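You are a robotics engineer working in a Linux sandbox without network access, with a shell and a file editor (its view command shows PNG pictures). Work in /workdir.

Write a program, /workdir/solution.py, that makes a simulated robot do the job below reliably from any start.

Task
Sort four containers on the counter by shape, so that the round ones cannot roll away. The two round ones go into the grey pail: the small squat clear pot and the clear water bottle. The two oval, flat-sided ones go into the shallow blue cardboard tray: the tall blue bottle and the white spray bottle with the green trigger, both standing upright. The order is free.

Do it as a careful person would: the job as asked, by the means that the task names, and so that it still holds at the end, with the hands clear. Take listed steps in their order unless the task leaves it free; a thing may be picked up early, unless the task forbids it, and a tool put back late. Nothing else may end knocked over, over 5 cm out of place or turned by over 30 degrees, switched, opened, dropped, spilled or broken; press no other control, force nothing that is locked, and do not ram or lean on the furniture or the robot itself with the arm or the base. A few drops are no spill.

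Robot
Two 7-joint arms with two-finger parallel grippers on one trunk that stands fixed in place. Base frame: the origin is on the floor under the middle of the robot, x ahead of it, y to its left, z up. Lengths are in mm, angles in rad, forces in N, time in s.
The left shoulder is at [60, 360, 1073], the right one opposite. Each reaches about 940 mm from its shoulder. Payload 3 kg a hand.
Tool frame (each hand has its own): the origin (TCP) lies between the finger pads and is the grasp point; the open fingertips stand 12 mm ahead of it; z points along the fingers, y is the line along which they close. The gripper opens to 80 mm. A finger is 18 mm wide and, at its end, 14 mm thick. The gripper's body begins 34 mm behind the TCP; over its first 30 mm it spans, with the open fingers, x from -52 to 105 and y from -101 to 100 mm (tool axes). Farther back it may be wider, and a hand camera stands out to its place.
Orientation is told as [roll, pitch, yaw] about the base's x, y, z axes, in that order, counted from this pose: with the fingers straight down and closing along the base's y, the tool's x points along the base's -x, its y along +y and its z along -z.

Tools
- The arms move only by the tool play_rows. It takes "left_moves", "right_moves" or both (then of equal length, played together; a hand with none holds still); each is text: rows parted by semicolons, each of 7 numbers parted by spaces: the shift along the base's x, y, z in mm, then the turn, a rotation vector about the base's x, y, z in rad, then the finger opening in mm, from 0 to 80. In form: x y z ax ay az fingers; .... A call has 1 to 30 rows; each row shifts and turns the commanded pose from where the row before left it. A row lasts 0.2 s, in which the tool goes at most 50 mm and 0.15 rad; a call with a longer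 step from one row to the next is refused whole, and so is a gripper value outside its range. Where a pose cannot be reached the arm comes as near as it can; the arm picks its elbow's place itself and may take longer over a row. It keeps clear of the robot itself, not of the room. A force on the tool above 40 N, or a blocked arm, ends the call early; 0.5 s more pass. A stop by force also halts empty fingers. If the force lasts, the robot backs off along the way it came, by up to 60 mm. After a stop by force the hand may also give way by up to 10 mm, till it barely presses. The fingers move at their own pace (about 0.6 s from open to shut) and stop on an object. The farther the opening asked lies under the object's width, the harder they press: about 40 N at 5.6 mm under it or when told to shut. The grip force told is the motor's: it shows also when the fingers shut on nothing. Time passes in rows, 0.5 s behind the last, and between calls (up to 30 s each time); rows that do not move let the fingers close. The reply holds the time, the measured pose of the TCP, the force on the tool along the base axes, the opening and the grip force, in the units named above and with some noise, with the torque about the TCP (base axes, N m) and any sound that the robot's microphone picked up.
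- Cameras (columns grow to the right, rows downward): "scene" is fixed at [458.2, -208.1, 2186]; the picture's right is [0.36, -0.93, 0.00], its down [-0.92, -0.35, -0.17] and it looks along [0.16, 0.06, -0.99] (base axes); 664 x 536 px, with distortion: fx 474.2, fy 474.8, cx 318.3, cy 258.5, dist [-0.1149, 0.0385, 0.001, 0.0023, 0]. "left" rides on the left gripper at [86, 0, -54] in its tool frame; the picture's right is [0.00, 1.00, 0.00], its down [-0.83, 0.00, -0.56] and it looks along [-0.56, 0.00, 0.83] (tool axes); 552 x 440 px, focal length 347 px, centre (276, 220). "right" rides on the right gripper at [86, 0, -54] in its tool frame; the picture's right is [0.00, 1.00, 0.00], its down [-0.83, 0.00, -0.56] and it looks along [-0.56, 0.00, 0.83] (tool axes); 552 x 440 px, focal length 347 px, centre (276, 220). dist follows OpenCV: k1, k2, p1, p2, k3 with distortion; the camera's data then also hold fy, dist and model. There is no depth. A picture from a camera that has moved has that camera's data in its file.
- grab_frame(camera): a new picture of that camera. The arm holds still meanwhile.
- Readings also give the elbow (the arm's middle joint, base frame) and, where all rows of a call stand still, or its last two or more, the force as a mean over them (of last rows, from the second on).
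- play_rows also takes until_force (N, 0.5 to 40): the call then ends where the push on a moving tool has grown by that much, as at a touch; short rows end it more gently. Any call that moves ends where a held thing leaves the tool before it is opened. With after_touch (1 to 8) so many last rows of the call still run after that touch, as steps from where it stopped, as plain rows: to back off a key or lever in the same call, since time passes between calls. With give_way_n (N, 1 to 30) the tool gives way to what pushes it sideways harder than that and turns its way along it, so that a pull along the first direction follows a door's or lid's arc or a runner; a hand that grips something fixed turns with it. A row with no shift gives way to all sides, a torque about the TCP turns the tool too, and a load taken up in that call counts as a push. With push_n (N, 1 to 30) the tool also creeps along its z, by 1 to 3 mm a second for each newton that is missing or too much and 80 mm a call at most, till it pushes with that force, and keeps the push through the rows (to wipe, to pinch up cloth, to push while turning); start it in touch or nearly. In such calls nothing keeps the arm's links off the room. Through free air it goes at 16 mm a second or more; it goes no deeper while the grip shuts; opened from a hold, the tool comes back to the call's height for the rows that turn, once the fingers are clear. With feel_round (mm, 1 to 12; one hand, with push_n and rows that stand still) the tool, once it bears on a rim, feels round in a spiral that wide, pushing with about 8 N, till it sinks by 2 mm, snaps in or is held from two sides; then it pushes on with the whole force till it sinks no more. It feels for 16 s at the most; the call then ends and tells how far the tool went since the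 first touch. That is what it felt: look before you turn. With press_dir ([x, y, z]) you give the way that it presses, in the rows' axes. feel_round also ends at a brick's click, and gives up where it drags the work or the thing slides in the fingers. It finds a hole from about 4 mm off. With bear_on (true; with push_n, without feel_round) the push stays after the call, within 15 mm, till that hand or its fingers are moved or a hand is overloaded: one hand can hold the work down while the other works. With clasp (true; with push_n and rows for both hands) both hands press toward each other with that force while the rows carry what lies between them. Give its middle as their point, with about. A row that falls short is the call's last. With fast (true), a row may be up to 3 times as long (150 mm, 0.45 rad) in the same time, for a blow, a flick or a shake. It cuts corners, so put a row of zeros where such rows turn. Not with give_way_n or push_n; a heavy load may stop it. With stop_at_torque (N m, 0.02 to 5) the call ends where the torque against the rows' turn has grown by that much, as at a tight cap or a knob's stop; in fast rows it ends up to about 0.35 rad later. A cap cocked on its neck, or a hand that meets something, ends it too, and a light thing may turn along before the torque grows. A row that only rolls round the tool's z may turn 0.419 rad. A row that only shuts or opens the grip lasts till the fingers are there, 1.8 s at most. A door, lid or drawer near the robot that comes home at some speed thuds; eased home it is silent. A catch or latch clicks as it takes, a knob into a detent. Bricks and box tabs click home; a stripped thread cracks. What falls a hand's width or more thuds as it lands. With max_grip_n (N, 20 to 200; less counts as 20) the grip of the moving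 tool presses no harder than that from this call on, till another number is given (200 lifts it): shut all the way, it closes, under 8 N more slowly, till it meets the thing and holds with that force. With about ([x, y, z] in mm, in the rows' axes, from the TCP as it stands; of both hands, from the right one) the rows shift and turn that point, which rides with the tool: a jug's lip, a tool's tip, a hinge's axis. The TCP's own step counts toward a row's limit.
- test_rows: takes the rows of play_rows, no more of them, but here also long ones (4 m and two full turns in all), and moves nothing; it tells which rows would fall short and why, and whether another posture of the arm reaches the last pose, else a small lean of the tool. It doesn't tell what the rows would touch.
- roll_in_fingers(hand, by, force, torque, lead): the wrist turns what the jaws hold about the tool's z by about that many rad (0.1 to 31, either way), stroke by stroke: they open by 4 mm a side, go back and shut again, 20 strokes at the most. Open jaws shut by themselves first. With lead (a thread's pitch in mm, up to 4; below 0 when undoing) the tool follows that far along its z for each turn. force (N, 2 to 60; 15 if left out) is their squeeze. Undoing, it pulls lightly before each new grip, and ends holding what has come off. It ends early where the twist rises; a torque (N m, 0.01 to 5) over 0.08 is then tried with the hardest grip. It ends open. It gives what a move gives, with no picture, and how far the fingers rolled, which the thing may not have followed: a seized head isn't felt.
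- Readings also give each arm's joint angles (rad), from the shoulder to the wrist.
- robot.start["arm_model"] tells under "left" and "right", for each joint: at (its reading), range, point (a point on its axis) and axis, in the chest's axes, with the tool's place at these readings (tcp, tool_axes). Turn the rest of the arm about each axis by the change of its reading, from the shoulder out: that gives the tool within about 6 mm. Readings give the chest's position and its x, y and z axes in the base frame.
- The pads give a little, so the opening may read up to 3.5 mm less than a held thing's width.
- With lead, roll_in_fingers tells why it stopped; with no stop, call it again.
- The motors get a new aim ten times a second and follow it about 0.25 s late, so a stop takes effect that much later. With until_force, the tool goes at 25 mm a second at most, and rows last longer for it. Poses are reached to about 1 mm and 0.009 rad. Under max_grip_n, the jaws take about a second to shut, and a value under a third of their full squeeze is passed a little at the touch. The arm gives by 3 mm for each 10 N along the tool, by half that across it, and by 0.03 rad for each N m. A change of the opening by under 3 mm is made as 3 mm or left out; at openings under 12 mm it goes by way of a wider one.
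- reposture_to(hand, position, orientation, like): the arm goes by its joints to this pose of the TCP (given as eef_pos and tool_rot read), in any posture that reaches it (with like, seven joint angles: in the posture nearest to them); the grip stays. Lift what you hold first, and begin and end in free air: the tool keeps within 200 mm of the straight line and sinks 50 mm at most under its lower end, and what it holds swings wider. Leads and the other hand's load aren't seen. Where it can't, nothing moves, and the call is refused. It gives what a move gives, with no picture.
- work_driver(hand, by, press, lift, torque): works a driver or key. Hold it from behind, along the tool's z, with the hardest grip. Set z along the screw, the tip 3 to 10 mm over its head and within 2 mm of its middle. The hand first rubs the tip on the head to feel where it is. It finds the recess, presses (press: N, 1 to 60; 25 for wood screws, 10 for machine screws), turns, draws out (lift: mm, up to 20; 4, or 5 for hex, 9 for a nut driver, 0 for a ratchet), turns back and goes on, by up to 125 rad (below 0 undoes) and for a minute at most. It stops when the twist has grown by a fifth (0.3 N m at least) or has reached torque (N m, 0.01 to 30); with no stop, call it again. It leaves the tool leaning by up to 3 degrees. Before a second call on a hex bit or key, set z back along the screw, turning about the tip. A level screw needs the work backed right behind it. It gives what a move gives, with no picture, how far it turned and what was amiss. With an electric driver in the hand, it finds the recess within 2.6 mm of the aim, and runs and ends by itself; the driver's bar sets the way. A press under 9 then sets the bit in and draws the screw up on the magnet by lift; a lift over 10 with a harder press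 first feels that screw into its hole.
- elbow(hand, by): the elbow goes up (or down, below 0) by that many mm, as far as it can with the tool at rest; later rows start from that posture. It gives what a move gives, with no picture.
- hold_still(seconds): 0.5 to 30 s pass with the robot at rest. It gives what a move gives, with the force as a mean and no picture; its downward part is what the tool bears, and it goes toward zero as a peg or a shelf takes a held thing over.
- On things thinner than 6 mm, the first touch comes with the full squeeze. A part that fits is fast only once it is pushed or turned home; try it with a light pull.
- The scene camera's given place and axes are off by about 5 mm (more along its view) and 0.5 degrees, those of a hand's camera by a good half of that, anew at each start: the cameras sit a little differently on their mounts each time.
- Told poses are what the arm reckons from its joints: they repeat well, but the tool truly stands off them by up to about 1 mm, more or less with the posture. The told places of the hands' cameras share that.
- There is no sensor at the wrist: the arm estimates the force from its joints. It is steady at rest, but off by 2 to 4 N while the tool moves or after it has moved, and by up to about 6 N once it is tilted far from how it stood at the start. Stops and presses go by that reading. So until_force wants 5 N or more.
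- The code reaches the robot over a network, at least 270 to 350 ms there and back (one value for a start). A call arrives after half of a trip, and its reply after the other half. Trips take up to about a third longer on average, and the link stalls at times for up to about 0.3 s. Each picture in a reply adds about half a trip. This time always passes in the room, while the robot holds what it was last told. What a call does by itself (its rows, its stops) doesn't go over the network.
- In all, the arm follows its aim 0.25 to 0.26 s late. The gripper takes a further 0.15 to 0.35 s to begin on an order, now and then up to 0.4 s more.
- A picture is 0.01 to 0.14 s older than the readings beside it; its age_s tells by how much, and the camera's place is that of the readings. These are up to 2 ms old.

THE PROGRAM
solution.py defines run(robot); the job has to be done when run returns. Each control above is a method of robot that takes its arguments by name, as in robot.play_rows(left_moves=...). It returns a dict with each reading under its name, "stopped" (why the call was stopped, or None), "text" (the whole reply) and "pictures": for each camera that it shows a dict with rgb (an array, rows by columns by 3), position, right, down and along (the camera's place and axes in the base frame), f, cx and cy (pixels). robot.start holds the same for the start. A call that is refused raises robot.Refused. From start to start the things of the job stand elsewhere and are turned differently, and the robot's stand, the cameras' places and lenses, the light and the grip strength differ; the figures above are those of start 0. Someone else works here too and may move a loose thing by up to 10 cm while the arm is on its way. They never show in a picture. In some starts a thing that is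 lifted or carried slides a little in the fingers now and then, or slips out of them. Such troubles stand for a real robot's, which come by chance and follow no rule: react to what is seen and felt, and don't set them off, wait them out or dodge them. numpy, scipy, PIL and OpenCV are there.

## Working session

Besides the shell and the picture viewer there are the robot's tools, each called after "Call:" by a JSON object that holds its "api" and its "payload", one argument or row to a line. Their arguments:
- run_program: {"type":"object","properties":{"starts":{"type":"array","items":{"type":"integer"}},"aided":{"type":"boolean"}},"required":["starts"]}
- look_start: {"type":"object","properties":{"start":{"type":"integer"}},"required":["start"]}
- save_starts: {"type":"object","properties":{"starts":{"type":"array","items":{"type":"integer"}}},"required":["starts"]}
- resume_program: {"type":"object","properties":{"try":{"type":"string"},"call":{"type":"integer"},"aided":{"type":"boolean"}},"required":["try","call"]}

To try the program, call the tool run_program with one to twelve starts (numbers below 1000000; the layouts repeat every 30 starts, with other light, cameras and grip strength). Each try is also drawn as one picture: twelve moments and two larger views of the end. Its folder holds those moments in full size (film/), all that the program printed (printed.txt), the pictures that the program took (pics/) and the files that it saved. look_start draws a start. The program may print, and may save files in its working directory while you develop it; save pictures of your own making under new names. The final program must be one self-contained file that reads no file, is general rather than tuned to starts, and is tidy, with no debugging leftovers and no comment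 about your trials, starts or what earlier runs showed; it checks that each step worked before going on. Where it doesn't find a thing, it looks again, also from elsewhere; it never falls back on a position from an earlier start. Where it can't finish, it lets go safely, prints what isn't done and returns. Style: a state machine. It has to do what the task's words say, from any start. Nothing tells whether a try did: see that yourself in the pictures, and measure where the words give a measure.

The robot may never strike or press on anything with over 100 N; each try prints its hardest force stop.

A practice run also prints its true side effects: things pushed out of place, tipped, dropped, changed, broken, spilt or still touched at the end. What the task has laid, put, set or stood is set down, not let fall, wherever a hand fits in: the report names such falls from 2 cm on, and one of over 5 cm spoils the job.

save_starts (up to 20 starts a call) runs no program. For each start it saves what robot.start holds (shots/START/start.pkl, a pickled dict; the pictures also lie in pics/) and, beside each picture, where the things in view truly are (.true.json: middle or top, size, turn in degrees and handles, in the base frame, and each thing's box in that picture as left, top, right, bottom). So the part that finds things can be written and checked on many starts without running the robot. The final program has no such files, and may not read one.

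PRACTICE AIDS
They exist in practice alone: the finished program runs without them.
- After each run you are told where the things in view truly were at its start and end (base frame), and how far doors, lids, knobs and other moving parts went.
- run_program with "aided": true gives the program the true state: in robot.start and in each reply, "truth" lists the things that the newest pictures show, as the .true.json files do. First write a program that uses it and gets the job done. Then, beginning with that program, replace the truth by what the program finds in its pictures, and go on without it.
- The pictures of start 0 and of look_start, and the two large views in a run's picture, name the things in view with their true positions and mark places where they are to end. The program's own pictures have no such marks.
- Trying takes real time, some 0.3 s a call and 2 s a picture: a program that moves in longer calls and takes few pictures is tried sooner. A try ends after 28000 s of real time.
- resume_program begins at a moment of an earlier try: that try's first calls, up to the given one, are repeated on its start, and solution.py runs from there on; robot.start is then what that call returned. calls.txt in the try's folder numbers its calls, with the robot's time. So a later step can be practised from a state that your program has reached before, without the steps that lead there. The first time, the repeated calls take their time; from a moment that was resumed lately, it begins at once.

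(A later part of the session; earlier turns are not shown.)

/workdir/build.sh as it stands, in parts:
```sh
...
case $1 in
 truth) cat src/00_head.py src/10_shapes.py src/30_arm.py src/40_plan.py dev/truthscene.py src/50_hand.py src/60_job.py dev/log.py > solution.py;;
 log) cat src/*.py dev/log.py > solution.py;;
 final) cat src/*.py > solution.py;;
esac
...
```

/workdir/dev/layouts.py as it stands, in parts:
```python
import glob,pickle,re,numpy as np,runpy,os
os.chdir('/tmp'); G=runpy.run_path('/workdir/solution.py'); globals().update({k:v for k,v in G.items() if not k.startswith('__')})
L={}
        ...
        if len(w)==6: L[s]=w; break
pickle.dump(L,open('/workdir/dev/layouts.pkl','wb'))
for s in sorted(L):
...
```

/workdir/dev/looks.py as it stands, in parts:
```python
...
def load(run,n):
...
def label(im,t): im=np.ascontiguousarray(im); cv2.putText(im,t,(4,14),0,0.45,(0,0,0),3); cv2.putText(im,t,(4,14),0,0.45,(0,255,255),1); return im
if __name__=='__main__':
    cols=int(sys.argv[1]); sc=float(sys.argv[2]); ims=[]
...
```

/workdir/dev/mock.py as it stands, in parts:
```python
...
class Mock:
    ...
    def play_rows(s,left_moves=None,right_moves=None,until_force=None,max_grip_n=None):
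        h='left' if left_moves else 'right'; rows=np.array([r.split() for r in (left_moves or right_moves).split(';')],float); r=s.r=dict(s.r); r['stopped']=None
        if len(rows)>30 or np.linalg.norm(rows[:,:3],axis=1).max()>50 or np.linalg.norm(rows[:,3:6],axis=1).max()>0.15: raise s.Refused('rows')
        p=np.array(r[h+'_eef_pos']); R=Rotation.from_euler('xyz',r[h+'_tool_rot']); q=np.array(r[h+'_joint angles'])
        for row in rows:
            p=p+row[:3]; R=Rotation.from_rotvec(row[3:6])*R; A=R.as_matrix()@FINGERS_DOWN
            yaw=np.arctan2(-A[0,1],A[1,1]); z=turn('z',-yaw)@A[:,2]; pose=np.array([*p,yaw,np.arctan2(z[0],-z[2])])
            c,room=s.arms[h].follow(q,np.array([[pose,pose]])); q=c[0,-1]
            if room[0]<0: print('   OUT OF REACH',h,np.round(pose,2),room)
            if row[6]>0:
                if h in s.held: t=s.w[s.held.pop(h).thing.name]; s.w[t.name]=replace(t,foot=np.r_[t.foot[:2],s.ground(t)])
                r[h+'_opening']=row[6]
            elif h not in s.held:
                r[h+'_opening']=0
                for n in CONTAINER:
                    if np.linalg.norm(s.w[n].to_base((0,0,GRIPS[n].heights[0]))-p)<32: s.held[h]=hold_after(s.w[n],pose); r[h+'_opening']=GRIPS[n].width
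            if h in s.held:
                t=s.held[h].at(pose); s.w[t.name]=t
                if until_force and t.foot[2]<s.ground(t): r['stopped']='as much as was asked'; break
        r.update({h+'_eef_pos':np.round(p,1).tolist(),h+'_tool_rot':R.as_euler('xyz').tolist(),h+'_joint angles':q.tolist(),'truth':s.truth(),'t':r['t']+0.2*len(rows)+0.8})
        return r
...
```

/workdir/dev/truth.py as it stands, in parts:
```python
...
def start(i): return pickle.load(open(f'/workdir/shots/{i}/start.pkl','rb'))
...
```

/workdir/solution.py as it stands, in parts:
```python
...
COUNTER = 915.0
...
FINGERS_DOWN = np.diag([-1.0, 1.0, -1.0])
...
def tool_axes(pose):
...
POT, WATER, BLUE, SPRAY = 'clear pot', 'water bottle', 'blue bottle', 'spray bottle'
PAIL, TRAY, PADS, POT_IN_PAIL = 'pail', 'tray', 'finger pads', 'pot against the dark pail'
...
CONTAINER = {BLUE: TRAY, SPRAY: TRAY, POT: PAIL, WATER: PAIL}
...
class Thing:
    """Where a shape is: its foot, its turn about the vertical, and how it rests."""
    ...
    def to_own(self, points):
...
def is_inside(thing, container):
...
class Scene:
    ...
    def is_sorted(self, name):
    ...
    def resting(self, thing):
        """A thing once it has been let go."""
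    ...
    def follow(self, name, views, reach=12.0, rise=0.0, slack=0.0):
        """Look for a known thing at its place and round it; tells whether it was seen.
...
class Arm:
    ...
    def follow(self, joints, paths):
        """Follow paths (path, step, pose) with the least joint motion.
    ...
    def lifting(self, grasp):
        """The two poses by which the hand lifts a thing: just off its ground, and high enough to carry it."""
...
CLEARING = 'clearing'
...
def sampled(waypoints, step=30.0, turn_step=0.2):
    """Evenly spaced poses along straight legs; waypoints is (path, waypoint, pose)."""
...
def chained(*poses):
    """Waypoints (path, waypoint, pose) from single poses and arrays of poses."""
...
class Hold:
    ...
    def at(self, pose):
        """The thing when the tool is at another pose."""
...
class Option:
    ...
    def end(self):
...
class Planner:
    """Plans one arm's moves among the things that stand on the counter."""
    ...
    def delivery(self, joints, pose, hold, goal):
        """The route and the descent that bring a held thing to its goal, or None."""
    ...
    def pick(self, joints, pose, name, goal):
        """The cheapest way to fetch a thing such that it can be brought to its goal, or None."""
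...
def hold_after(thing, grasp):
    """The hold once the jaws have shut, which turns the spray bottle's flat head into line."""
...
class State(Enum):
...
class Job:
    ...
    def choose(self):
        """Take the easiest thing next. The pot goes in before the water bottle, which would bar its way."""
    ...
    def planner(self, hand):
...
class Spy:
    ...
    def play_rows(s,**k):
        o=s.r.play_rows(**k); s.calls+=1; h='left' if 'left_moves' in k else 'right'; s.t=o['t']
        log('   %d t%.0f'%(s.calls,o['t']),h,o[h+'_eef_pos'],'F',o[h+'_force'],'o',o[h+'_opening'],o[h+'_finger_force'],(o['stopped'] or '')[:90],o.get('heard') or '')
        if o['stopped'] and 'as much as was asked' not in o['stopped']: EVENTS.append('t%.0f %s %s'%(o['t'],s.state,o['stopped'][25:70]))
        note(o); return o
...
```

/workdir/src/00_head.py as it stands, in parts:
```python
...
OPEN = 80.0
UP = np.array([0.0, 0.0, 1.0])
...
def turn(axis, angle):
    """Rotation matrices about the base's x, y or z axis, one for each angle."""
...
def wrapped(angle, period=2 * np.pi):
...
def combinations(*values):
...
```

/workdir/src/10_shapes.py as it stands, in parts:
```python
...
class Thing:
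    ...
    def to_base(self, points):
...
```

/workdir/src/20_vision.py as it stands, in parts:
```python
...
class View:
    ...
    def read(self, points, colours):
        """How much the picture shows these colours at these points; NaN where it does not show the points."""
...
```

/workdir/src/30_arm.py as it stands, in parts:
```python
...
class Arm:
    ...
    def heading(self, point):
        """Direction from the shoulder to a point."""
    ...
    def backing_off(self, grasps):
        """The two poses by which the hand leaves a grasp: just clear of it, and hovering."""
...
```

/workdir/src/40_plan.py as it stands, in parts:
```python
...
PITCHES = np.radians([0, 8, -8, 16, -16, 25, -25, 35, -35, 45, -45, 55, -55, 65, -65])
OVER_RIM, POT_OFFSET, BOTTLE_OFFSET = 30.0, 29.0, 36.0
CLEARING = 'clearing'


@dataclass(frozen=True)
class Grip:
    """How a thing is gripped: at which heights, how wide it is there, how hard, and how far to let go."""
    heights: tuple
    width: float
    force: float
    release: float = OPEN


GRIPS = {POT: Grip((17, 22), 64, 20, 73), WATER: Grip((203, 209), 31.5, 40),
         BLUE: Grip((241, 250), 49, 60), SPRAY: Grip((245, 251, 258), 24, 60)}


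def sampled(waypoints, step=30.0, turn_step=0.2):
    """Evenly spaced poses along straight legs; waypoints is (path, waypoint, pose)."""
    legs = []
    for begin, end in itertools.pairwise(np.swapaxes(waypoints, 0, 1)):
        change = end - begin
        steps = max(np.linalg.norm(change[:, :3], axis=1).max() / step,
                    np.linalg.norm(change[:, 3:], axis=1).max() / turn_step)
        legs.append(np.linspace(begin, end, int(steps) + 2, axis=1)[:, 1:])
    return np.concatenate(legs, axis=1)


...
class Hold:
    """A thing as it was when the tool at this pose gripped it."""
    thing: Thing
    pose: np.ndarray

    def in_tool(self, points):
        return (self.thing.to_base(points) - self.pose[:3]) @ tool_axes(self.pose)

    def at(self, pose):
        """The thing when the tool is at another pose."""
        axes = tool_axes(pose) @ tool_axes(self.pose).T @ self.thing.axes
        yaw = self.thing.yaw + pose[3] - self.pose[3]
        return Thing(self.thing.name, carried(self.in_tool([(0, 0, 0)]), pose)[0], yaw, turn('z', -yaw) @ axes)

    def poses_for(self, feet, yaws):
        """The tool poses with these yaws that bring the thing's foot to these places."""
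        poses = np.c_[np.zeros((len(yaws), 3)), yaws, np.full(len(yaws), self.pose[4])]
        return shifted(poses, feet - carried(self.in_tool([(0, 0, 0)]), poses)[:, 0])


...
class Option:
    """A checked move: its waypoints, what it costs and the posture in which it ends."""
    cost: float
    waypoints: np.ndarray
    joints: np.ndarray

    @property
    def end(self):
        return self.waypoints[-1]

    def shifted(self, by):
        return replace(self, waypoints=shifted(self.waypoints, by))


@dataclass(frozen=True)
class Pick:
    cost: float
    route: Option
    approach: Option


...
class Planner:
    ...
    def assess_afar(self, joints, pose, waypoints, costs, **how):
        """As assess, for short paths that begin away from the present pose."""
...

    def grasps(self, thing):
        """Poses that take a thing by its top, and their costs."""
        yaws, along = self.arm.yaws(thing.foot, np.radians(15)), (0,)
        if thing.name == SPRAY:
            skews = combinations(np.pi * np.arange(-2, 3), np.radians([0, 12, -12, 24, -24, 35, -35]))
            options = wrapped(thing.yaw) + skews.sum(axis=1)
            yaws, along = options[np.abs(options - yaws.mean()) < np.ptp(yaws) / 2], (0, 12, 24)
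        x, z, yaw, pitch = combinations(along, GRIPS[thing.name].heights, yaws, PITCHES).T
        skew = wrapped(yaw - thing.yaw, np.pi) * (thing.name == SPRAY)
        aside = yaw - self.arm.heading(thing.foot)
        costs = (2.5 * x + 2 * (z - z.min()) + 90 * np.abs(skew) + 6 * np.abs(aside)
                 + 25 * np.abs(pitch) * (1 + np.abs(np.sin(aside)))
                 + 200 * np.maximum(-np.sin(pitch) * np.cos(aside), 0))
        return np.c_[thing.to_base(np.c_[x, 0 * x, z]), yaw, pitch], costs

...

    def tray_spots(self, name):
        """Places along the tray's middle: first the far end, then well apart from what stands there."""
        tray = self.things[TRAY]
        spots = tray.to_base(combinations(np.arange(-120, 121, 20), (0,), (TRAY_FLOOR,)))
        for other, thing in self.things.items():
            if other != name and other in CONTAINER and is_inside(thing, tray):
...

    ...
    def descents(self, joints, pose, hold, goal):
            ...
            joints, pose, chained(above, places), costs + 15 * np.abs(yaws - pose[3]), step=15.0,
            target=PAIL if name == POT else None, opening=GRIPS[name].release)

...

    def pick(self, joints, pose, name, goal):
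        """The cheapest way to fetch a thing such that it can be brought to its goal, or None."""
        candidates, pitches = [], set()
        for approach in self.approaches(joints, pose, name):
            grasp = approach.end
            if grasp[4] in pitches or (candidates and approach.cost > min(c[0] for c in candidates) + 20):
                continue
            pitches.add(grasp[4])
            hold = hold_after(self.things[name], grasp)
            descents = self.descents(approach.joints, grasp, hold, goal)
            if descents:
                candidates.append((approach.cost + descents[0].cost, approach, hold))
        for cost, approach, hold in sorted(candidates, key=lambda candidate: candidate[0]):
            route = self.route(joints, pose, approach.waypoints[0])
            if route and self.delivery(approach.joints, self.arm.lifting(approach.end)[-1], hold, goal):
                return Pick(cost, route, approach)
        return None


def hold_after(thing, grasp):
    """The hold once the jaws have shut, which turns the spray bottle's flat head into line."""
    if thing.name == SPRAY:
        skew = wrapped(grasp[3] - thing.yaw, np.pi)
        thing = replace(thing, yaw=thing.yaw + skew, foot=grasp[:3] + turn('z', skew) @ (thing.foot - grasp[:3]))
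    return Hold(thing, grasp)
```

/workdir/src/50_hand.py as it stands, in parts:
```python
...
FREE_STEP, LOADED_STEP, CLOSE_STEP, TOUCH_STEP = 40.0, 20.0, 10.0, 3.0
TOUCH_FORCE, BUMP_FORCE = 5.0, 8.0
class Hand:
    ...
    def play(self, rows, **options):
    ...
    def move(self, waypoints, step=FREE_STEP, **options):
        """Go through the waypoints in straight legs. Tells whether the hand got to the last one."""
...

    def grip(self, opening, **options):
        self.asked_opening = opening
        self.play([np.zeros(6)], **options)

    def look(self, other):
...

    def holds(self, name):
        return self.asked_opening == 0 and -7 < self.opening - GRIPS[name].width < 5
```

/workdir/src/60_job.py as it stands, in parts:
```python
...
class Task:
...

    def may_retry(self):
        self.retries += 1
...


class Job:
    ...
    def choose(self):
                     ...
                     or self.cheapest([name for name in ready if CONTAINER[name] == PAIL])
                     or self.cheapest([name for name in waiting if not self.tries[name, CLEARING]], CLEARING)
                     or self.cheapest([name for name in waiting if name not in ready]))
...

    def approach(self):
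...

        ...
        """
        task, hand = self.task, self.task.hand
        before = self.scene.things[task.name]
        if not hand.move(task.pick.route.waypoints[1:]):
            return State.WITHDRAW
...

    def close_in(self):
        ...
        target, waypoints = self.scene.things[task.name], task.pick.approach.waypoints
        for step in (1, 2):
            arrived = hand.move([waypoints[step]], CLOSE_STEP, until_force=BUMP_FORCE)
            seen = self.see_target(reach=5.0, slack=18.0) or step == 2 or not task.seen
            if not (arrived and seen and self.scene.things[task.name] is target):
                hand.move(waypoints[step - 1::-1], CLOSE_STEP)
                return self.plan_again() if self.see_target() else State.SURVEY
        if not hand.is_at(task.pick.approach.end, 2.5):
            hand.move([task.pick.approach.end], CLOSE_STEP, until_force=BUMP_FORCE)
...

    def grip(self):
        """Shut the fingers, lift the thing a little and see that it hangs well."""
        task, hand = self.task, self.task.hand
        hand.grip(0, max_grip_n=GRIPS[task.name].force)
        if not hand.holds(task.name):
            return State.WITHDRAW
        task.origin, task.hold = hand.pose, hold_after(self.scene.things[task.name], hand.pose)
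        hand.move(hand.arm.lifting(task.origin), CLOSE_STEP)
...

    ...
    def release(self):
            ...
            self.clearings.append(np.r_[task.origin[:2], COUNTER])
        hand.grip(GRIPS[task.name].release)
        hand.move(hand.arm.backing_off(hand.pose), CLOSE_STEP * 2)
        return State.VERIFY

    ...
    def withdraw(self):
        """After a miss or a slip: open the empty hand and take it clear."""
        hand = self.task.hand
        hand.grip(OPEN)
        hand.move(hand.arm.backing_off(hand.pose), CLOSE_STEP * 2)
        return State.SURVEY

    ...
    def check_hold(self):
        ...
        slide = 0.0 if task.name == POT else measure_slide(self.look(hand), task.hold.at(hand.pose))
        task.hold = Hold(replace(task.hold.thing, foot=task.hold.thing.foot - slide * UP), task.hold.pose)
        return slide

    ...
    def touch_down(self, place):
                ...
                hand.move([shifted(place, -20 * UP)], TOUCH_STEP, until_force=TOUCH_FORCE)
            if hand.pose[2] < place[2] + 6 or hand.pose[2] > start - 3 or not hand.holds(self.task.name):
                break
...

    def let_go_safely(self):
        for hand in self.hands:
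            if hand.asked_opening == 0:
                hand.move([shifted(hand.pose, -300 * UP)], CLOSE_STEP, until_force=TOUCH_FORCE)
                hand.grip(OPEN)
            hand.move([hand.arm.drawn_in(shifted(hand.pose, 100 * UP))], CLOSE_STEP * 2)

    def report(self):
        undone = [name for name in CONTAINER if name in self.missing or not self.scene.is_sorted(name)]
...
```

```bash
cd /workdir && cat > dev/synth.py <<'E'
"""planning-only runs on synthetic layouts: synth.py first last"""
import sys,pickle,numpy as np,runpy,os,time
sys.path.insert(0,'/workdir/dev'); from truth import start
os.chdir('/tmp'); G=runpy.run_path('/workdir/solution.py'); globals().update({k:v for k,v in G.items() if not k.startswith('__')})
L=list(pickle.load(open('/workdir/dev/layouts.pkl','rb')).values())
R={POT:33,WATER:32,BLUE:56,SPRAY:56,PAIL:82}
def layout(rng):
    base=L[rng.integers(len(L))][TRAY]; w={TRAY:Thing(TRAY,base[0],base[1])}
    while True:
        for n in R:
            o=L[rng.integers(len(L))]; f=o[n][0]-o[TRAY][0]+base[0]+np.r_[rng.uniform(-30,30,2),0]
            w[n]=Thing(n,np.r_[f[:2],COUNTER],rng.uniform(-np.pi,np.pi))
        if (all(np.linalg.norm(w[a].foot-w[b].foot)>(122 if PAIL not in(a,b) else 142) for a in R for b in R if a<b)
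            and all(abs(w[TRAY].to_own(w[n].foot)[1])>110+R[n]+25 for n in R) and w[SPRAY].foot[0]<985 and w[WATER].foot[0]<935): break
    if rng.random()<0.4:
        for _ in range(100):
            a=rng.uniform(0,7); f=w[POT].foot+rng.uniform(50,100)*np.array([np.cos(a),np.sin(a),0])
            if all(np.linalg.norm(f-w[m].foot)>33+R[m]+15 for m in R if m!=POT) and f[0]>base[0][0]-170: w[POT]=replace(w[POT],foot=f); break
    return w
class Rob: start=start(0)
def job_for(w):
    j=Job(Rob()); j.scene.things=dict(w); j.missing=set()
    for h in j.hands:
        c,_=h.arm.follow(h.joints,sampled(chained(h.pose,h.arm.home)))
        h.readings=dict(h.readings); h.readings.update({h.side+'_joint angles':c[0,-1],h.side+'_eef_pos':h.arm.home[:3],h.side+'_tool_rot':Rotation.from_matrix(tool_axes(h.arm.home)@FINGERS_DOWN).as_euler('xyz')}); h.last_yaw=h.arm.home[3]
    return j
def simulate(seed):
    w=layout(np.random.default_rng(seed)); j=job_for(w); line=''; t0=time.process_time()
    while j.choose() is State.APPROACH:
        t=j.task; ap=t.pick.approach; hold=hold_after(j.scene.things[t.name],ap.end)
        rt,de=j.planner(t.hand).delivery(ap.joints,t.hand.arm.lifting(ap.end)[-1],hold,t.goal)
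        th=hold.at(de.end); j.scene.things[t.name]=j.scene.resting(Thing(t.name,th.foot,th.yaw))
        if not is_inside(hold.thing,j.scene.things[CONTAINER[t.name]]): j.clearings.append(np.r_[ap.end[:2],COUNTER])
        line+=' %s%s%.0f%s'%(t.name[:2],t.hand.side[0].upper(),t.pick.cost,'*' if t.goal==CLEARING else '')
    left=[n for n in CONTAINER if not j.scene.is_sorted(n)]
    return seed,line,left,time.process_time()-t0,w
if __name__=='__main__':
    import multiprocessing as mp
    seeds=range(int(sys.argv[1]),int(sys.argv[2])) if len(sys.argv)==3 and ':' not in sys.argv[1] else [int(a.strip(':')) for a in sys.argv[1:]]
    with mp.get_context('fork').Pool(2) as P:
        def f(): pass
        for seed,line,left,t,w in P.imap(eval('simulate'),seeds):
            print(seed,line,'%.0fs'%t,('FAIL %s '%left+' '.join('%s %.0f %.0f/%.0f'%(n[:2],*x.foot[:2],np.degrees(x.yaw)) for n,x in w.items())) if left else '',flush=True)
E
sed -i 's/return seed,line,left,time.process_time()-t0,w/return seed,line,left,time.process_time()-t0,{n:(x.foot,x.yaw) for n,x in w.items()}/; s/\*x.foot\[:2\],np.degrees(x.yaw))/*x[0][:2],np.degrees(x[1]))/' dev/synth.py
export OMP_NUM_THREADS=1 OPENBLAS_NUM_THREADS=1; timeout 570 python3 dev/synth.py 0 60 > /tmp/synth0.txt 2>&1; grep -c . /tmp/synth0.txt; grep -E "FAIL|\*|Error" /tmp/synth0.txt; head -5 /tmp/synth0.txt
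```

```text
49
2  blR37 spR50 clL13 29s FAIL ['water bottle'] tr 705 -650/11 cl 710 -71/27 wa 932 14/-98 bl 709 -359/-165 sp 851 -405/-175 pa 746 150/118
10  blR43 clL15 waL51 93s FAIL ['spray bottle'] tr 755 -600/11 cl 597 -64/-173 wa 799 -17/128 bl 649 -366/-37 sp 977 -184/-32 pa 785 160/-143
27  blR22 spR110 waR150* clL64 25s FAIL ['water bottle'] tr 705 -550/11 cl 800 93/169 wa 644 64/98 bl 844 -258/-112 sp 916 -135/74 pa 757 251/-175
37  blR28 clL26 waL22 20s FAIL ['spray bottle'] tr 705 -600/11 cl 557 -79/47 wa 594 42/96 bl 686 -381/123 sp 953 -265/106 pa 700 166/-60
44  blR29 spR35 clL50 36s FAIL ['water bottle'] tr 705 -600/11 cl 611 12/169 wa 934 8/-58 bl 675 -357/164 sp 793 -311/78 pa 604 181/144
0  blR6 spR53 clR79 waL20 29s 
1  blR28 spR39 clL30 waL33 24s 
2  blR37 spR50 clL13 29s FAIL ['water bottle'] tr 705 -650/11 cl 710 -71/27 wa 932 14/-98 bl 709 -359/-165 sp 851 -405/-175 pa 746 150/118
3  blR38 spR154 clL28 waL21 20s 
4  blR20 spR173 clL13 waL48 57s 
```

```bash
cd /workdir && rm -rf src_v3 && cp -r src src_v3 && python3 - <<'E'
p='src/40_plan.py'; s=open(p).read()
old=s[s.index("@dataclass(frozen=True)\nclass Grip:"):s.index("def sampled(")]
new='''@dataclass(frozen=True)
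class Grip:
    """A way to grip a thing: where, how wide it is there, how hard, and how far the fingers open before and after.

    The flat head of the spray bottle is gripped at one of several places along it; all other parts are round.
    """
    heights: tuple
    width: float
    force: float
    opening: float = OPEN
    release: float = OPEN
    flat: bool = False


GRIPS = {POT: [Grip((17, 22), 64, 20, release=73)], WATER: [Grip((203, 209), 31.5, 40)],
         BLUE: [Grip((241, 250), 49, 60)],
         SPRAY: [Grip((245, 251, 258), 24, 60, flat=True), Grip((188, 193), 28, 60, opening=42, release=42)]}


'''
s=s.replace(old,new)
s=s.replace('''    """A thing as it was when the tool at this pose gripped it."""
    thing: Thing
    pose: np.ndarray
''','''    """A thing as it was when the tool at this pose gripped it."""
    thing: Thing
    pose: np.ndarray
    grip: Grip
''')
s=s.replace('''class Pick:
    cost: float
    route''','''class Pick:
    cost: float
    grip: Grip
    route''')
old=s[s.index("    def grasps(self, thing):"):s.index("    def tray_spots(")]
new='''    def grasps(self, thing, grip):
        """Poses for a grip, and their costs."""
        yaws, along = self.arm.yaws(thing.foot, np.radians(15)), (0,)
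        if grip.flat:
            skews = combinations(np.pi * np.arange(-2, 3), np.radians([0, 12, -12, 24, -24, 35, -35]))
            options = wrapped(thing.yaw) + skews.sum(axis=1)
            yaws, along = options[np.abs(options - yaws.mean()) < np.ptp(yaws) / 2], (0, 12, 24)
        x, z, yaw, pitch = combinations(along, grip.heights, yaws, PITCHES).T
        skew = wrapped(yaw - thing.yaw, np.pi) * grip.flat
        aside = yaw - self.arm.heading(thing.foot)
        costs = (2.5 * x + 2 * (z - z.min()) + 90 * np.abs(skew) + 6 * np.abs(aside)
                 + 25 * np.abs(pitch) * (1 + np.abs(np.sin(aside)))
                 + 200 * np.maximum(-np.sin(pitch) * np.cos(aside), 0))
        poses = np.c_[thing.to_base(np.c_[x, 0 * x, z]), yaw, pitch]
        return shifted(poses, -PAD_MIDDLE * tool_axes(poses)[..., 2] * (1, 1, 0)), costs

    def approaches(self, joints, pose, name, grip):
        """Options from a hover pose in to a grasp of the thing."""
        grasps, costs = self.grasps(self.things[name], grip)
        waypoints = chained(*self.arm.backing_off(grasps)[::-1], grasps)
        return self.assess_afar(joints, pose, waypoints, costs, target=name, opening=grip.opening, step=15.0)

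'''
s=s.replace(old,new)
s=s.replace("opening=GRIPS[name].release)","opening=hold.grip.release)")
old=s[s.index("    def pick(self"):]
new='''    def pick(self, joints, pose, name, goal):
        """A way to fetch a thing such that it can be brought to its goal, by the first grip that has one; or None."""
        return next(filter(None, (self.pick_by(grip, joints, pose, name, goal) for grip in GRIPS[name])), None)

    def pick_by(self, grip, joints, pose, name, goal):
        candidates, pitches = [], set()
        for approach in self.approaches(joints, pose, name, grip):
            grasp = approach.end
            if grasp[4] in pitches or (candidates and approach.cost > min(c[0] for c in candidates) + 20):
                continue
            pitches.add(grasp[4])
            hold = hold_after(self.things[name], grasp, grip)
            descents = self.descents(approach.joints, grasp, hold, goal)
            if descents:
                candidates.append((approach.cost + descents[0].cost, approach, hold))
        for cost, approach, hold in sorted(candidates, key=lambda candidate: candidate[0]):
            route = self.route(joints, pose, approach.waypoints[0])
            if route and self.delivery(approach.joints, self.arm.lifting(approach.end)[-1], hold, goal):
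                return Pick(cost, grip, route, approach)
        return None


def hold_after(thing, grasp, grip):
    """The hold once the jaws have shut, which turns a flat part into line."""
    skew = wrapped(grasp[3] - thing.yaw, np.pi) * grip.flat
    foot = grasp[:3] + turn('z', skew) @ (thing.foot - grasp[:3])
    return Hold(replace(thing, foot=foot, yaw=thing.yaw + skew), grasp, grip)


'''
s=s.replace(old,new)
s=s.replace("OVER_RIM, POT_OFFSET, BOTTLE_OFFSET = 30.0, 29.0, 36.0","OVER_RIM, POT_OFFSET, BOTTLE_OFFSET = 30.0, 29.0, 36.0\nPAD_MIDDLE = 4.0")
open(p,'w').write(s)

p='src/50_hand.py'; s=open(p).read()
s=s.replace('''    def holds(self, name):
        return self.asked_opening == 0 and -7 < self.opening - GRIPS[name].width < 5
''','''    def holds(self, grip):
        return self.asked_opening == 0 and -7 < self.opening - grip.width < 5
''')
s=s.replace('''    def grip(self, opening, **options):
        self.asked_opening = opening
        self.play([np.zeros(6)], **options)
''','''    def set_fingers(self, opening, **options):
        if opening != self.asked_opening:
            self.asked_opening = opening
            self.play([np.zeros(6)], **options)
''')
open(p,'w').write(s)

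p='src/60_job.py'; s=open(p).read()
s=s.replace('''    def may_retry(self):''','''    @property
    def held(self):
        return self.hand.holds(self.pick.grip)

    def may_retry(self):''')
s=s.replace("hand.holds(task.name)","task.held").replace("hand.holds(self.task.name)","self.task.held")
s=s.replace("hand.grip(0, max_grip_n=GRIPS[task.name].force)","hand.set_fingers(0, max_grip_n=task.pick.grip.force)")
s=s.replace("hold_after(self.scene.things[task.name], hand.pose)","hold_after(self.scene.things[task.name], hand.pose, task.pick.grip)")
s=s.replace('''        for step in (1, 2):
            arrived''','''        hand.set_fingers(task.pick.grip.opening)
        for step in (1, 2):
            arrived''')
s=s.replace('''                hand.move(waypoints[step - 1::-1], CLOSE_STEP)
''','''                hand.move(waypoints[step - 1::-1], CLOSE_STEP)
                hand.set_fingers(OPEN)
''')
s=s.replace('''        hand.grip(GRIPS[task.name].release)
        hand.move(hand.arm.backing_off(hand.pose), CLOSE_STEP * 2)
        return State.VERIFY''','''        self.let_go(task.pick.grip.release)
        return State.VERIFY''')
s=s.replace('''        task, hand = self.task, self.task.hand
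        hand.grip(OPEN)
        if task.name == POT and''','''        task = self.task
        if task.name == POT and''')
s=s.replace('''        hand = self.task.hand
        hand.grip(OPEN)
        hand.move(hand.arm.backing_off(hand.pose), CLOSE_STEP * 2)
        return State.SURVEY''','''        self.let_go(self.task.pick.grip.opening)
        return State.SURVEY''')
s=s.replace('''    def let_go_safely(self):''','''    def let_go(self, opening):
        """Open the fingers this far, take the hand clear, and open them fully."""
        hand = self.task.hand
        hand.set_fingers(opening)
        hand.move(hand.arm.backing_off(hand.pose), CLOSE_STEP * 2)
        hand.set_fingers(OPEN)

    def let_go_safely(self):''')
old=s[s.index("    def let_go_safely(self):"):s.index("    def report(self):")]
new='''    def let_go_safely(self):
        """Set down what is held, right where it is."""
        if self.task and self.task.hand.asked_opening == 0:
            self.task.hand.move([shifted(self.task.hand.pose, -300 * UP)], CLOSE_STEP, until_force=TOUCH_FORCE)
            self.let_go(self.task.pick.grip.release)

'''
s=s.replace(old,new)
s=s.replace("task.hold = Hold(replace(task.hold.thing, foot=task.hold.thing.foot - slide * UP), task.hold.pose)","task.hold = replace(task.hold, thing=replace(task.hold.thing, foot=task.hold.thing.foot - slide * UP))")
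s=s.replace("[name for name in waiting if not self.tries[name, CLEARING]]","[name for name in waiting if self.tries[name, CLEARING] < 2]")
open(p,'w').write(s)
E
sed -i 's/hold=hold_after(j.scene.things\[t.name\],ap.end)/hold=hold_after(j.scene.things[t.name],ap.end,t.pick.grip)/; s/.\*. if t.goal==CLEARING else ..)/("*" if t.goal==CLEARING else "")+("n" if t.pick.grip.opening<80 else ""))/' dev/synth.py; grep -n "line+=" dev/synth.py; grep -n "\.grip(" src/*.py; ./build.sh log; export OMP_NUM_THREADS=1 OPENBLAS_NUM_THREADS=1; timeout 570 python3 dev/synth.py 2: 10 27 37 44
```

```text
34:        line+=' %s%s%.0f%s'%(t.name[:2],t.hand.side[0].upper(),t.pick.cost,("*" if t.goal==CLEARING else "")+("n" if t.pick.grip.opening<80 else ""))
2  blR35 spR17 clL13 waL255 18s 
10  blR33 spR114 clL15 waL51 21s 
27  blR21 spR89 waR150* clL63 waR75* waL28 28s 
37  blR28 spR84n clL26 waL22 81s 
44  blR29 spR35 clL49 35s FAIL ['water bottle'] tr 705 -600/11 cl 611 12/169 wa 934 8/-58 bl 675 -357/164 sp 793 -311/78 pa 604 181/144
```

```bash
cd /workdir && cat > dev/neck.py <<'E'

GRIPS[SPRAY].reverse()
_grasps=Planner.grasps
def _g(self,thing,grip):
    p,c=_grasps(self,thing,grip)
    if thing.name==SPRAY and not grip.flat: c=c+1500*np.maximum(np.abs(p[:,3]-self.arm.heading(thing.foot))-0.2,0)+300*np.maximum(0.95-p[:,4],0)
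    return p,c
Planner.grasps=_g
_waiting=Job.waiting
Job.waiting=lambda s:[n for n in _waiting(s) if n in (BLUE,SPRAY) and not s.scene.is_sorted(SPRAY)]
E
sed -i 's| final) cat| neck) cat src/*.py dev/log.py dev/neck.py > solution.py;;\n final) cat|' build.sh; ./build.sh neck; cat build.sh | head -12
```

```text
#!/bin/sh
# build.sh final|log|truth
cd /workdir
case $1 in
 truth) cat src/00_head.py src/10_shapes.py src/30_arm.py src/40_plan.py dev/truthscene.py src/50_hand.py src/60_job.py dev/log.py > solution.py;;
 log) cat src/*.py dev/log.py > solution.py;;
 neck) cat src/*.py dev/log.py dev/neck.py > solution.py;;
 final) cat src/*.py > solution.py;;
esac
python3 -c "import runpy,os;os.chdir('/tmp');runpy.run_path('/workdir/solution.py')"
```

Call:
{"api": "run_program", "payload": {
  "starts": [103,138,126,101,120,100],
  "aided": true
}}

```text
start 103: the program ran to its end; ended at 246 s after 102 calls; force stops 0; side effects: cleaner tipped; cleaner was dropped, not set down; spray bottle was let fall 7 cm into its place; picture: runs/029_start103/film.png
truly, at the start (base frame, mm): spray bottle middle [888.0, -263.0, 1050.0], turned 96.0 degrees; painting set box top [655.0, -600.0, 918.0], turned -169.0 degrees; fabric softener middle [567.0, -281.0, 1046.0], turned 177.0 degrees; touch-up pot middle [520.0, -75.0, 925.0], turned -56.0 degrees; water bottle middle [789.0, 13.0, 1021.0], turned 26.0 degrees; lid middle [567.0, -281.0, 1163.0], turned 177.0 degrees; lid middle [789.0, 13.0, 1125.0], turned 26.0 degrees; paint pail middle [679.0, 233.0, 998.0], turned 77.0 degrees
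truly, at the end (base frame, mm): spray bottle middle [525.0, -696.0, 994.0], turned -11.0 degrees; painting set box top [654.0, -598.0, 918.0], turned -170.0 degrees; fabric softener middle [736.0, -575.0, 1083.0], turned 178.0 degrees; touch-up pot middle [520.0, -75.0, 925.0], turned -56.0 degrees; water bottle middle [789.0, 13.0, 1021.0], turned 26.0 degrees; lid middle [736.0, -575.0, 1200.0], turned 178.0 degrees
truly, parts that move: spray bottle trigger turns from 0 (shut) to 20 (open) degrees: -0 at the start, -0 to -0 on the way, -0 at the end
Not done: the spray bottle is not in its place in the tray; the spray bottle was not found.
Not done: the clear pot is not in its place in the pail; it could not be brought there.
Not done: the water bottle is not in its place in the pail; it could not be brought there.
 | blR11 acgydrv | spR151 acaacgydrv []
{'cl': ([-159.0, -308.0, 10.0], 0), 'wa': ([110.0, -220.0, 106.0], 0)}

start 138: the program ran to its end; ended at 228 s after 90 calls; force stops 0; side effects: cleaner tipped; cleaner on the floor; picture: runs/029_start138/film.png
truly, at the start (base frame, mm): spray bottle middle [890.0, -165.0, 1050.0], turned 99.0 degrees; painting set box top [655.0, -550.0, 918.0], turned -169.0 degrees; fabric softener middle [529.0, -153.0, 1046.0], turned 71.0 degrees; touch-up pot middle [524.0, 113.0, 925.0], turned -120.0 degrees; pail grey top [680.0, 276.0, 919.0], turned -162.0 degrees; water bottle middle [784.0, 71.0, 1021.0], turned -19.0 degrees; lid middle [529.0, -153.0, 1163.0], turned 71.0 degrees; lid middle [784.0, 71.0, 1125.0], turned -19.0 degrees; paint pail middle [680.0, 276.0, 998.0], turned -162.0 degrees
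truly, at the end (base frame, mm): painting set box top [654.0, -550.0, 918.0], turned -169.0 degrees; fabric softener middle [731.0, -530.0, 1083.0], turned 73.0 degrees; touch-up pot middle [524.0, 113.0, 925.0], turned -120.0 degrees; pail grey top [680.0, 276.0, 919.0], turned -162.0 degrees; water bottle middle [784.0, 71.0, 1021.0], turned -19.0 degrees; lid middle [731.0, -530.0, 1200.0], turned 73.0 degrees
truly, parts that move: spray bottle trigger turns from 0 (shut) to 20 (open) degrees: -0 at the start, -0 to -0 on the way, -0 at the end
Not done: the spray bottle is not in its place in the tray; the spray bottle was not found.
Not done: the clear pot is not in its place in the pail; it could not be brought there.
Not done: the water bottle is not in its place in the pail; it could not be brought there.
 | blR12 acgydrv | spR92 acgydrv []
{'cl': ([-156.0, -163.0, 10.0], 0), 'wa': ([104.0, -205.0, 106.0], 0)}

start 126: the program ran to its end; ended at 166 s after 68 calls; force stops 0; side effects: none; picture: runs/029_start126/film.png
truly, at the start (base frame, mm): spray bottle middle [788.0, -355.0, 1050.0], turned -94.0 degrees; painting set box top [705.0, -600.0, 918.0], turned -169.0 degrees; fabric softener middle [664.0, -364.0, 1046.0], turned 163.0 degrees; touch-up pot middle [562.0, -91.0, 925.0], turned 103.0 degrees; pail grey top [709.0, 167.0, 919.0], turned -98.0 degrees; water bottle middle [870.0, 37.0, 1021.0], turned -154.0 degrees; lid middle [664.0, -364.0, 1163.0], turned 163.0 degrees; spray bottle trigger middle [791.0, -318.0, 1140.0], turned to -0.0 degrees (shut 0.0, open 20.0); paint pail middle [709.0, 167.0, 998.0], turned -98.0 degrees; lid middle [870.0, 37.0, 1125.0], turned -154.0 degrees
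truly, at the end (base frame, mm): spray bottle middle [577.0, -615.0, 1087.0], turned -102.0 degrees; painting set box top [705.0, -600.0, 918.0], turned -169.0 degrees; fabric softener middle [774.0, -579.0, 1083.0], turned 157.0 degrees; touch-up pot middle [562.0, -91.0, 925.0], turned 103.0 degrees; pail grey top [709.0, 167.0, 919.0], turned -98.0 degrees; water bottle middle [870.0, 37.0, 1021.0], turned -154.0 degrees; spray bottle trigger middle [584.0, -579.0, 1177.0], turned to -0.0 degrees (shut 0.0, open 20.0); lid middle [774.0, -579.0, 1200.0], turned 157.0 degrees
truly, parts that move: spray bottle trigger turns from 0 (shut) to 20 (open) degrees: -0 at the start, -0 to -0 on the way, -0 at the end
Not done: the clear pot is not in its place in the pail; it could not be brought there.
Not done: the water bottle is not in its place in the pail; it could not be brought there.
 | blR22 acgydrv | spR58 aaacgydrv []
{'cl': ([-147.0, -258.0, 10.0], 0), 'wa': ([161.0, -130.0, 106.0], 0)}

start 101: the program ran to its end; ended at 144 s after 68 calls; force stops 0; side effects: none; picture: runs/029_start101/film.png
truly, at the start (base frame, mm): spray bottle middle [770.0, -311.0, 1050.0], turned -97.0 degrees; painting set box top [705.0, -550.0, 918.0], turned -169.0 degrees; fabric softener middle [592.0, -142.0, 1046.0], turned -81.0 degrees; touch-up pot middle [604.0, 39.0, 925.0], turned -56.0 degrees; water bottle middle [856.0, 92.0, 1021.0], turned 174.0 degrees; lid middle [592.0, -142.0, 1163.0], turned -81.0 degrees; spray bottle trigger middle [775.0, -274.0, 1140.0], turned to -0.0 degrees (shut 0.0, open 20.0); paint pail middle [667.0, 224.0, 998.0], turned 149.0 degrees; lid middle [856.0, 92.0, 1125.0], turned 174.0 degrees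; cardboard insert middle [705.0, -550.0, 935.0], turned -169.0 degrees; painting set box middle [705.0, -550.0, 949.0], turned -169.0 degrees
truly, at the end (base frame, mm): spray bottle middle [591.0, -566.0, 1087.0], turned -134.0 degrees; painting set box top [705.0, -550.0, 918.0], turned -169.0 degrees; fabric softener middle [783.0, -529.0, 1083.0], turned -90.0 degrees; touch-up pot middle [604.0, 39.0, 925.0], turned -56.0 degrees; water bottle middle [856.0, 92.0, 1021.0], turned 174.0 degrees; spray bottle trigger middle [616.0, -540.0, 1177.0], turned to -0.0 degrees (shut 0.0, open 20.0); lid middle [783.0, -529.0, 1200.0], turned -90.0 degrees
truly, parts that move: spray bottle trigger turns from 0 (shut) to 20 (open) degrees: -0 at the start, -0 to -0 on the way, -0 at the end
Not done: the clear pot is not in its place in the pail; it could not be brought there.
Not done: the water bottle is not in its place in the pail; it could not be brought there.
 | blR20 acgydrv | spR4954 acgydrv []
{'cl': ([-63.0, -185.0, 10.0], 0), 'wa': ([189.0, -132.0, 106.0], 0)}

start 120: the program ran to its end; ended at 146 s after 66 calls; force stops 0; side effects: none; picture: runs/029_start120/film.png
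truly, at the start (base frame, mm): spray bottle middle [948.0, -264.0, 1050.0], turned 59.0 degrees; painting set box top [705.0, -600.0, 918.0], turned -169.0 degrees; fabric softener middle [777.0, -322.0, 1046.0], turned -163.0 degrees; touch-up pot middle [618.0, -39.0, 925.0], turned -171.0 degrees; water bottle middle [771.0, -20.0, 1021.0], turned 98.0 degrees; lid middle [777.0, -322.0, 1163.0], turned -163.0 degrees; lid middle [771.0, -20.0, 1125.0], turned 98.0 degrees
truly, at the end (base frame, mm): spray bottle middle [575.0, -611.0, 1087.0], turned 18.0 degrees; painting set box top [705.0, -600.0, 918.0], turned -169.0 degrees; fabric softener middle [776.0, -582.0, 1083.0], turned -169.0 degrees; touch-up pot middle [618.0, -39.0, 925.0], turned -171.0 degrees; water bottle middle [771.0, -20.0, 1021.0], turned 98.0 degrees; spray bottle trigger middle [540.0, -623.0, 1177.0], turned to -0.0 degrees (shut 0.0, open 20.0); lid middle [776.0, -582.0, 1200.0], turned -169.0 degrees
truly, parts that move: spray bottle trigger turns from 0 (shut) to 20 (open) degrees: -0 at the start, -0 to -0 on the way, -0 at the end
Not done: the clear pot is not in its place in the pail; it could not be brought there.
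Not done: the water bottle is not in its place in the pail; it could not be brought there.
 | blR19 acgydrv | spR824 aacgydrv []
{'cl': ([-97.0, -249.0, 10.0], 0), 'wa': ([56.0, -230.0, 106.0], 0)}

start 100: the program ran to its end; ended at 137 s after 64 calls; force stops 0; side effects: none; picture: runs/029_start100/film.png
truly, at the start (base frame, mm): spray bottle middle [974.0, -208.0, 1050.0], turned 22.0 degrees; painting set box top [705.0, -550.0, 918.0], turned -169.0 degrees; fabric softener middle [603.0, -241.0, 1046.0], turned 131.0 degrees; touch-up pot middle [779.0, 64.0, 925.0], turned 84.0 degrees; water bottle middle [918.0, 82.0, 1021.0], turned -146.0 degrees; lid middle [603.0, -241.0, 1163.0], turned 131.0 degrees; paint pail middle [641.0, 108.0, 998.0], turned 4.0 degrees
truly, at the end (base frame, mm): spray bottle middle [583.0, -570.0, 1087.0], turned 22.0 degrees; painting set box top [705.0, -550.0, 918.0], turned -169.0 degrees; fabric softener middle [780.0, -534.0, 1083.0], turned 116.0 degrees; touch-up pot middle [779.0, 64.0, 925.0], turned 84.0 degrees; water bottle middle [918.0, 82.0, 1021.0], turned -146.0 degrees; spray bottle trigger middle [549.0, -584.0, 1177.0], turned to -0.0 degrees (shut 0.0, open 20.0); lid middle [781.0, -534.0, 1200.0], turned 116.0 degrees
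truly, parts that move: spray bottle trigger turns from 0 (shut) to 20 (open) degrees: -0 at the start, -0 to -0 on the way, -0 at the end
Not done: the clear pot is not in its place in the pail; it could not be brought there.
Not done: the water bottle is not in its place in the pail; it could not be brought there.
 | blR21 acgydrv | spR129 acgydrv []
{'cl': ([138.0, -44.0, 10.0], 0), 'wa': ([277.0, -26.0, 106.0], 0)}
```

```bash
cd /workdir && for s in 103 138; do echo == $s; awk '/^approach spray/{f=1} f' runs/029_start$s/log.txt | grep -v "look\b" | cut -c1-140 | awk '/^survey/{c++} c<1' | grep -v "^carry\|CARRY" | head -64; done
```

```text
== 103
approach spray bottle tray
   38 t93 right [821.1, -260.8, 1173.9] F [1.0, -1.5, -2.0] o 80.0 0.1  
  -> CLOSE_IN cpu 0.2  tr 7/-0 pa 1 bl 1/-2 sp 5/-6 wa 2 cl 1
close_in spray bottle tray
   40 t95 right [821.1, -260.9, 1174.0] F [1.0, -1.4, -2.0] o 42.0 0.1  
   41 t98 right [865.7, -261.1, 1129.0] F [0.0, -2.4, -1.3] o 42.0 0.1  
   43 t101 right [825.9, -261.4, 1173.7] F [3.0, -1.4, -1.1] o 42.0 0.0  
   44 t103 right [826.0, -261.1, 1173.7] F [3.1, -1.2, -1.1] o 80.0 0.0  
  -> APPROACH cpu 2.5  tr 7/-0 pa 1 bl 1/-2 sp 8/-19 wa 2 cl 1
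approach spray bottle tray
   46 t108 right [831.3, -245.0, 1174.4] F [0.8, -1.8, -0.8] o 80.0 0.0  
  -> APPROACH cpu 2.6  tr 7/-0 pa 1 bl 1/-2 sp 2/4 wa 2 cl 1
approach spray bottle tray
   48 t113 right [820.5, -260.8, 1173.8] F [-0.2, -1.3, -1.6] o 80.0 0.2  
  -> CLOSE_IN cpu 0.4  tr 7/-0 pa 1 bl 1/-2 sp 3/-1 wa 2 cl 1
close_in spray bottle tray
   50 t115 right [820.5, -260.9, 1173.9] F [0.3, -1.7, -1.5] o 42.0 0.1  
   51 t118 right [863.0, -261.4, 1129.3] F [0.0, -1.4, -1.4] o 42.0 0.0  
   53 t121 right [886.7, -261.5, 1102.9] F [0.5, -2.3, -0.6] o 42.0 0.1  
  -> GRIP cpu 0.7  tr 7/-0 pa 1 bl 1/-2 sp 3/-1 wa 2 cl 1
grip spray bottle tray
   55 t124 right [886.6, -262.1, 1102.5] F [0.7, -2.9, -0.6] o 31.2 36.3  
   56 t126 right [886.6, -262.0, 1142.5] F [0.3, -1.4, -10.2] o 31.2 36.2  
      truth spray bottle [ 888. -260.  915.] -> [ 888. -260.  954.] yaw -84 tilt 0
   58 t130 right [887.4, -261.6, 1196.9] F [0.7, -1.0, -8.4] o 31.0 35.9  
      truth spray bottle [ 888. -259.  954.] -> [ 889. -260. 1008.] yaw -84 tilt 1
   60 t133 right [758.4, -362.9, 1197.9] F [1.9, -1.0, -10.0] o 31.0 36.2  
      truth spray bottle [ 888. -260. 1009.] -> [ 760. -362. 1010.] yaw -103 tilt 1
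   62 t135 right [760.0, -363.4, 1202.8] F [1.4, -1.1, -9.6] o 31.0 36.1  
      truth spray bottle [ 760. -362. 1010.] -> [ 762. -362. 1015.] yaw -103 tilt 0
   64 t140 right [532.8, -614.0, 1203.0] F [1.9, -1.2, -9.7] o 30.6 36.1  
      truth spray bottle [ 762. -363. 1015.] -> [ 533. -614. 1012.] yaw -140 tilt 1
   66 t142 left [429.2, 149.9, 1380.2] F [-2.5, -1.4, -1.2] o 80.0 0.1  
   69 t146 left [430.5, 400.8, 1380.3] F [-1.4, -1.4, -0.8] o 80.0 0.0  
  -> SET_DOWN cpu 2.8  tr 7/-0 pa 1 bl 1/-2 sp 2/-3 wa 2 cl 1
set_down spray bottle tray
   70 t149 right [535.5, -613.8, 1164.5] F [1.8, -1.9, -9.3] o 30.6 36.8  
      truth spray bottle [ 534. -614. 1013.] -> [ 536. -614.  974.] yaw -141 tilt 0
   71 t152 right [534.0, -613.0, 1142.3] F [0.2, -2.0, -9.7] o 30.6 36.4 stopped in row 10 (right hand): the force on the tool changed by as
      truth spray bottle [ 536. -614.  974.] -> [ 535. -613.  952.] yaw -141 tilt 1
  -> RELEASE cpu 0.0  tr 7/-0 pa 1 bl 1/-2 sp 3/-2 wa 2 cl 1
release spray bottle tray
   72 t153 right [534.1, -613.0, 1142.6] F [0.2, -1.8, -1.7] o 42.6 0.1  
   73 t155 right [501.6, -559.9, 1213.2] F [0.5, -1.6, -1.1] o 42.6 0.0  
      truth spray bottle [ 534. -614.  952.] -> [ 555. -619.  947.] yaw 175 tilt 34
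   74 t156 right [501.4, -559.9, 1213.5] F [0.3, -1.7, -1.1] o 80.0 0.1  
      truth spray bottle [ 555. -619.  947.] -> [ 528. -697.  949.] yaw 169 tilt 84
  -> VERIFY cpu 0.0  tr 5/1 pa 1 bl 2/-1 sp 82/48 wa 2 cl 1
verify spray bottle tray
  -> SURVEY cpu 0.4  tr 5/1 pa 1 bl 2/-1 sp 82/48 wa 2 cl 1
== 138
approach spray bottle tray
   38 t92 right [822.1, -169.5, 1174.6] F [-1.3, -0.1, -0.5] o 79.6 0.0  
  -> CLOSE_IN cpu 0.4  tr 5/-0 pa 3 bl 1/6 sp 4/-2 wa 3 cl 3
close_in spray bottle tray
   40 t96 right [820.4, -169.6, 1176.0] F [-1.8, -2.2, -0.3] o 41.5 0.0  
   41 t99 right [867.5, -163.8, 1127.6] F [-1.7, 0.2, 0.4] o 41.5 0.0  
   43 t102 right [889.9, -161.2, 1103.9] F [-2.5, 0.4, 0.8] o 41.5 0.1  
  -> GRIP cpu 0.6  tr 5/-0 pa 3 bl 1/6 sp 4/-2 wa 3 cl 3
grip spray bottle tray
   45 t105 right [890.4, -162.0, 1103.7] F [-0.4, -0.1, 1.2] o 30.3 38.5  
   46 t106 right [890.9, -162.1, 1142.9] F [-0.6, -1.0, -9.5] o 30.3 38.9  
      truth spray bottle [ 889. -162.  915.] -> [ 890. -162.  954.] yaw -80 tilt 0
   48 t111 right [880.9, -219.9, 1144.5] F [-2.2, -0.7, -6.9] o 29.9 36.5  
      truth spray bottle [ 890. -161.  954.] -> [ 879. -220.  951.] yaw -76 tilt 1
   50 t114 right [880.3, -219.7, 1203.3] F [-1.6, 0.1, -7.6] o 29.9 36.8  
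      truth spray bottle [ 879. -220.  950.] -> [ 878. -219. 1010.] yaw -76 tilt 0
   52 t120 right [530.3, -569.8, 1204.3] F [-1.1, -1.7, -8.7] o 29.9 36.0  
      truth spray bottle [ 878. -219. 1010.] -> [ 529. -569. 1011.] yaw -76 tilt 1
   54 t123 left [428.8, 148.7, 1379.7] F [-1.1, 0.7, -0.7] o 79.9 0.1  
   57 t127 left [431.3, 398.4, 1379.9] F [-1.0, 0.2, -0.6] o 79.9 0.0  
  -> SET_DOWN cpu 3.5  tr 5/-0 pa 3 bl 1/6 sp 6/-7 wa 3 cl 3
set_down spray bottle tray
   58 t130 right [530.8, -570.5, 1165.1] F [-1.9, -1.4, -8.4] o 29.9 37.2  
      truth spray bottle [ 528. -570. 1011.] -> [ 529. -570.  972.] yaw -76 tilt 0
   59 t133 right [530.4, -570.1, 1144.8] F [-1.4, 0.5, -5.0] o 29.9 37.0 stopped in row 9 (right hand): the force on the tool changed by as 
      truth spray bottle [ 529. -570.  972.] -> [ 528. -570.  952.] yaw -76 tilt 0
  -> RELEASE cpu 0.0  tr 5/-0 pa 3 bl 1/6 sp 6/-7 wa 3 cl 3
release spray bottle tray
   60 t134 right [530.8, -570.7, 1144.0] F [-2.3, 1.1, 1.7] o 41.8 0.0  
   61 t136 right [468.7, -576.9, 1213.6] F [-1.7, -0.2, -8.7] o 41.8 0.0  
      truth spray bottle [ 528. -570.  952.] -> [ 472. -559.  978.] yaw -77 tilt 14
   62 t138 right [469.0, -576.4, 1212.4] F [-2.4, -1.5, -8.8] o 79.9 0.3  
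      truth spray bottle [ 472. -559.  978.] -> [ 474. -538.  976.] yaw -76 tilt 13
  -> VERIFY cpu 0.0  tr 4/-0 pa 3 bl 1/6 sp 67/-7 wa 3 cl 3
verify spray bottle tray
      truth spray bottle [ 474. -538.  976.] -> [ 478. -537.  978.] yaw -76 tilt 12
  -> SURVEY cpu 0.3  tr 4/-0 pa 3 bl 1/6 sp 64/-7 wa 3 cl 3
```

```bash
cd /workdir && grep -n "look" runs/029_start138/log.txt | sed -n 17,32p | tr '\n' ' '; python3 - <<'E'
import pickle,cv2,numpy as np
ims=[]
for i in (17,18,19,25):
    k=pickle.load(open('/workdir/runs/029_start138/look_%03d.pkl'%i,'rb')); im=cv2.imdecode(k['pic']['rgb'],1)[...,::-1].copy(); print(i,k['state'],k['side'],k['opening'],np.round(k['pose'],2)); ims.append(im)
cv2.imwrite('/workdir/view/neck.png',np.vstack([np.hstack(ims[:2]),np.hstack(ims[2:])]))
E
```

```text
70:   39 look 16 right 75:   42 look 17 right 77:   44 look 18 right 83:   47 look 19 right 88:   49 look 20 right 91:   51 look 21 right 94:   53 look 22 right 96:   55 look 23 left 97:   56 look 24 right 115:   63 look 25 right 121:   65 look 26 left 123:   66 look 27 right 125:   68 look 28 left 128:   71 look 29 right 131:   74 look 30 left 134:   77 look 31 right 17 close_in right 41.5 [ 8.6750e+02 -1.6380e+02  1.1276e+03  1.1000e-01  1.1300e+00]
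18 close_in right 41.5 [ 8.8990e+02 -1.6120e+02  1.1039e+03  1.1000e-01  1.1300e+00]
19 grip right 30.3 [ 8.9090e+02 -1.6210e+02  1.1429e+03  1.1000e-01  1.1300e+00]
25 verify right 79.9 [ 4.6900e+02 -5.7640e+02  1.2124e+03  1.0000e-01  1.1300e+00]
```

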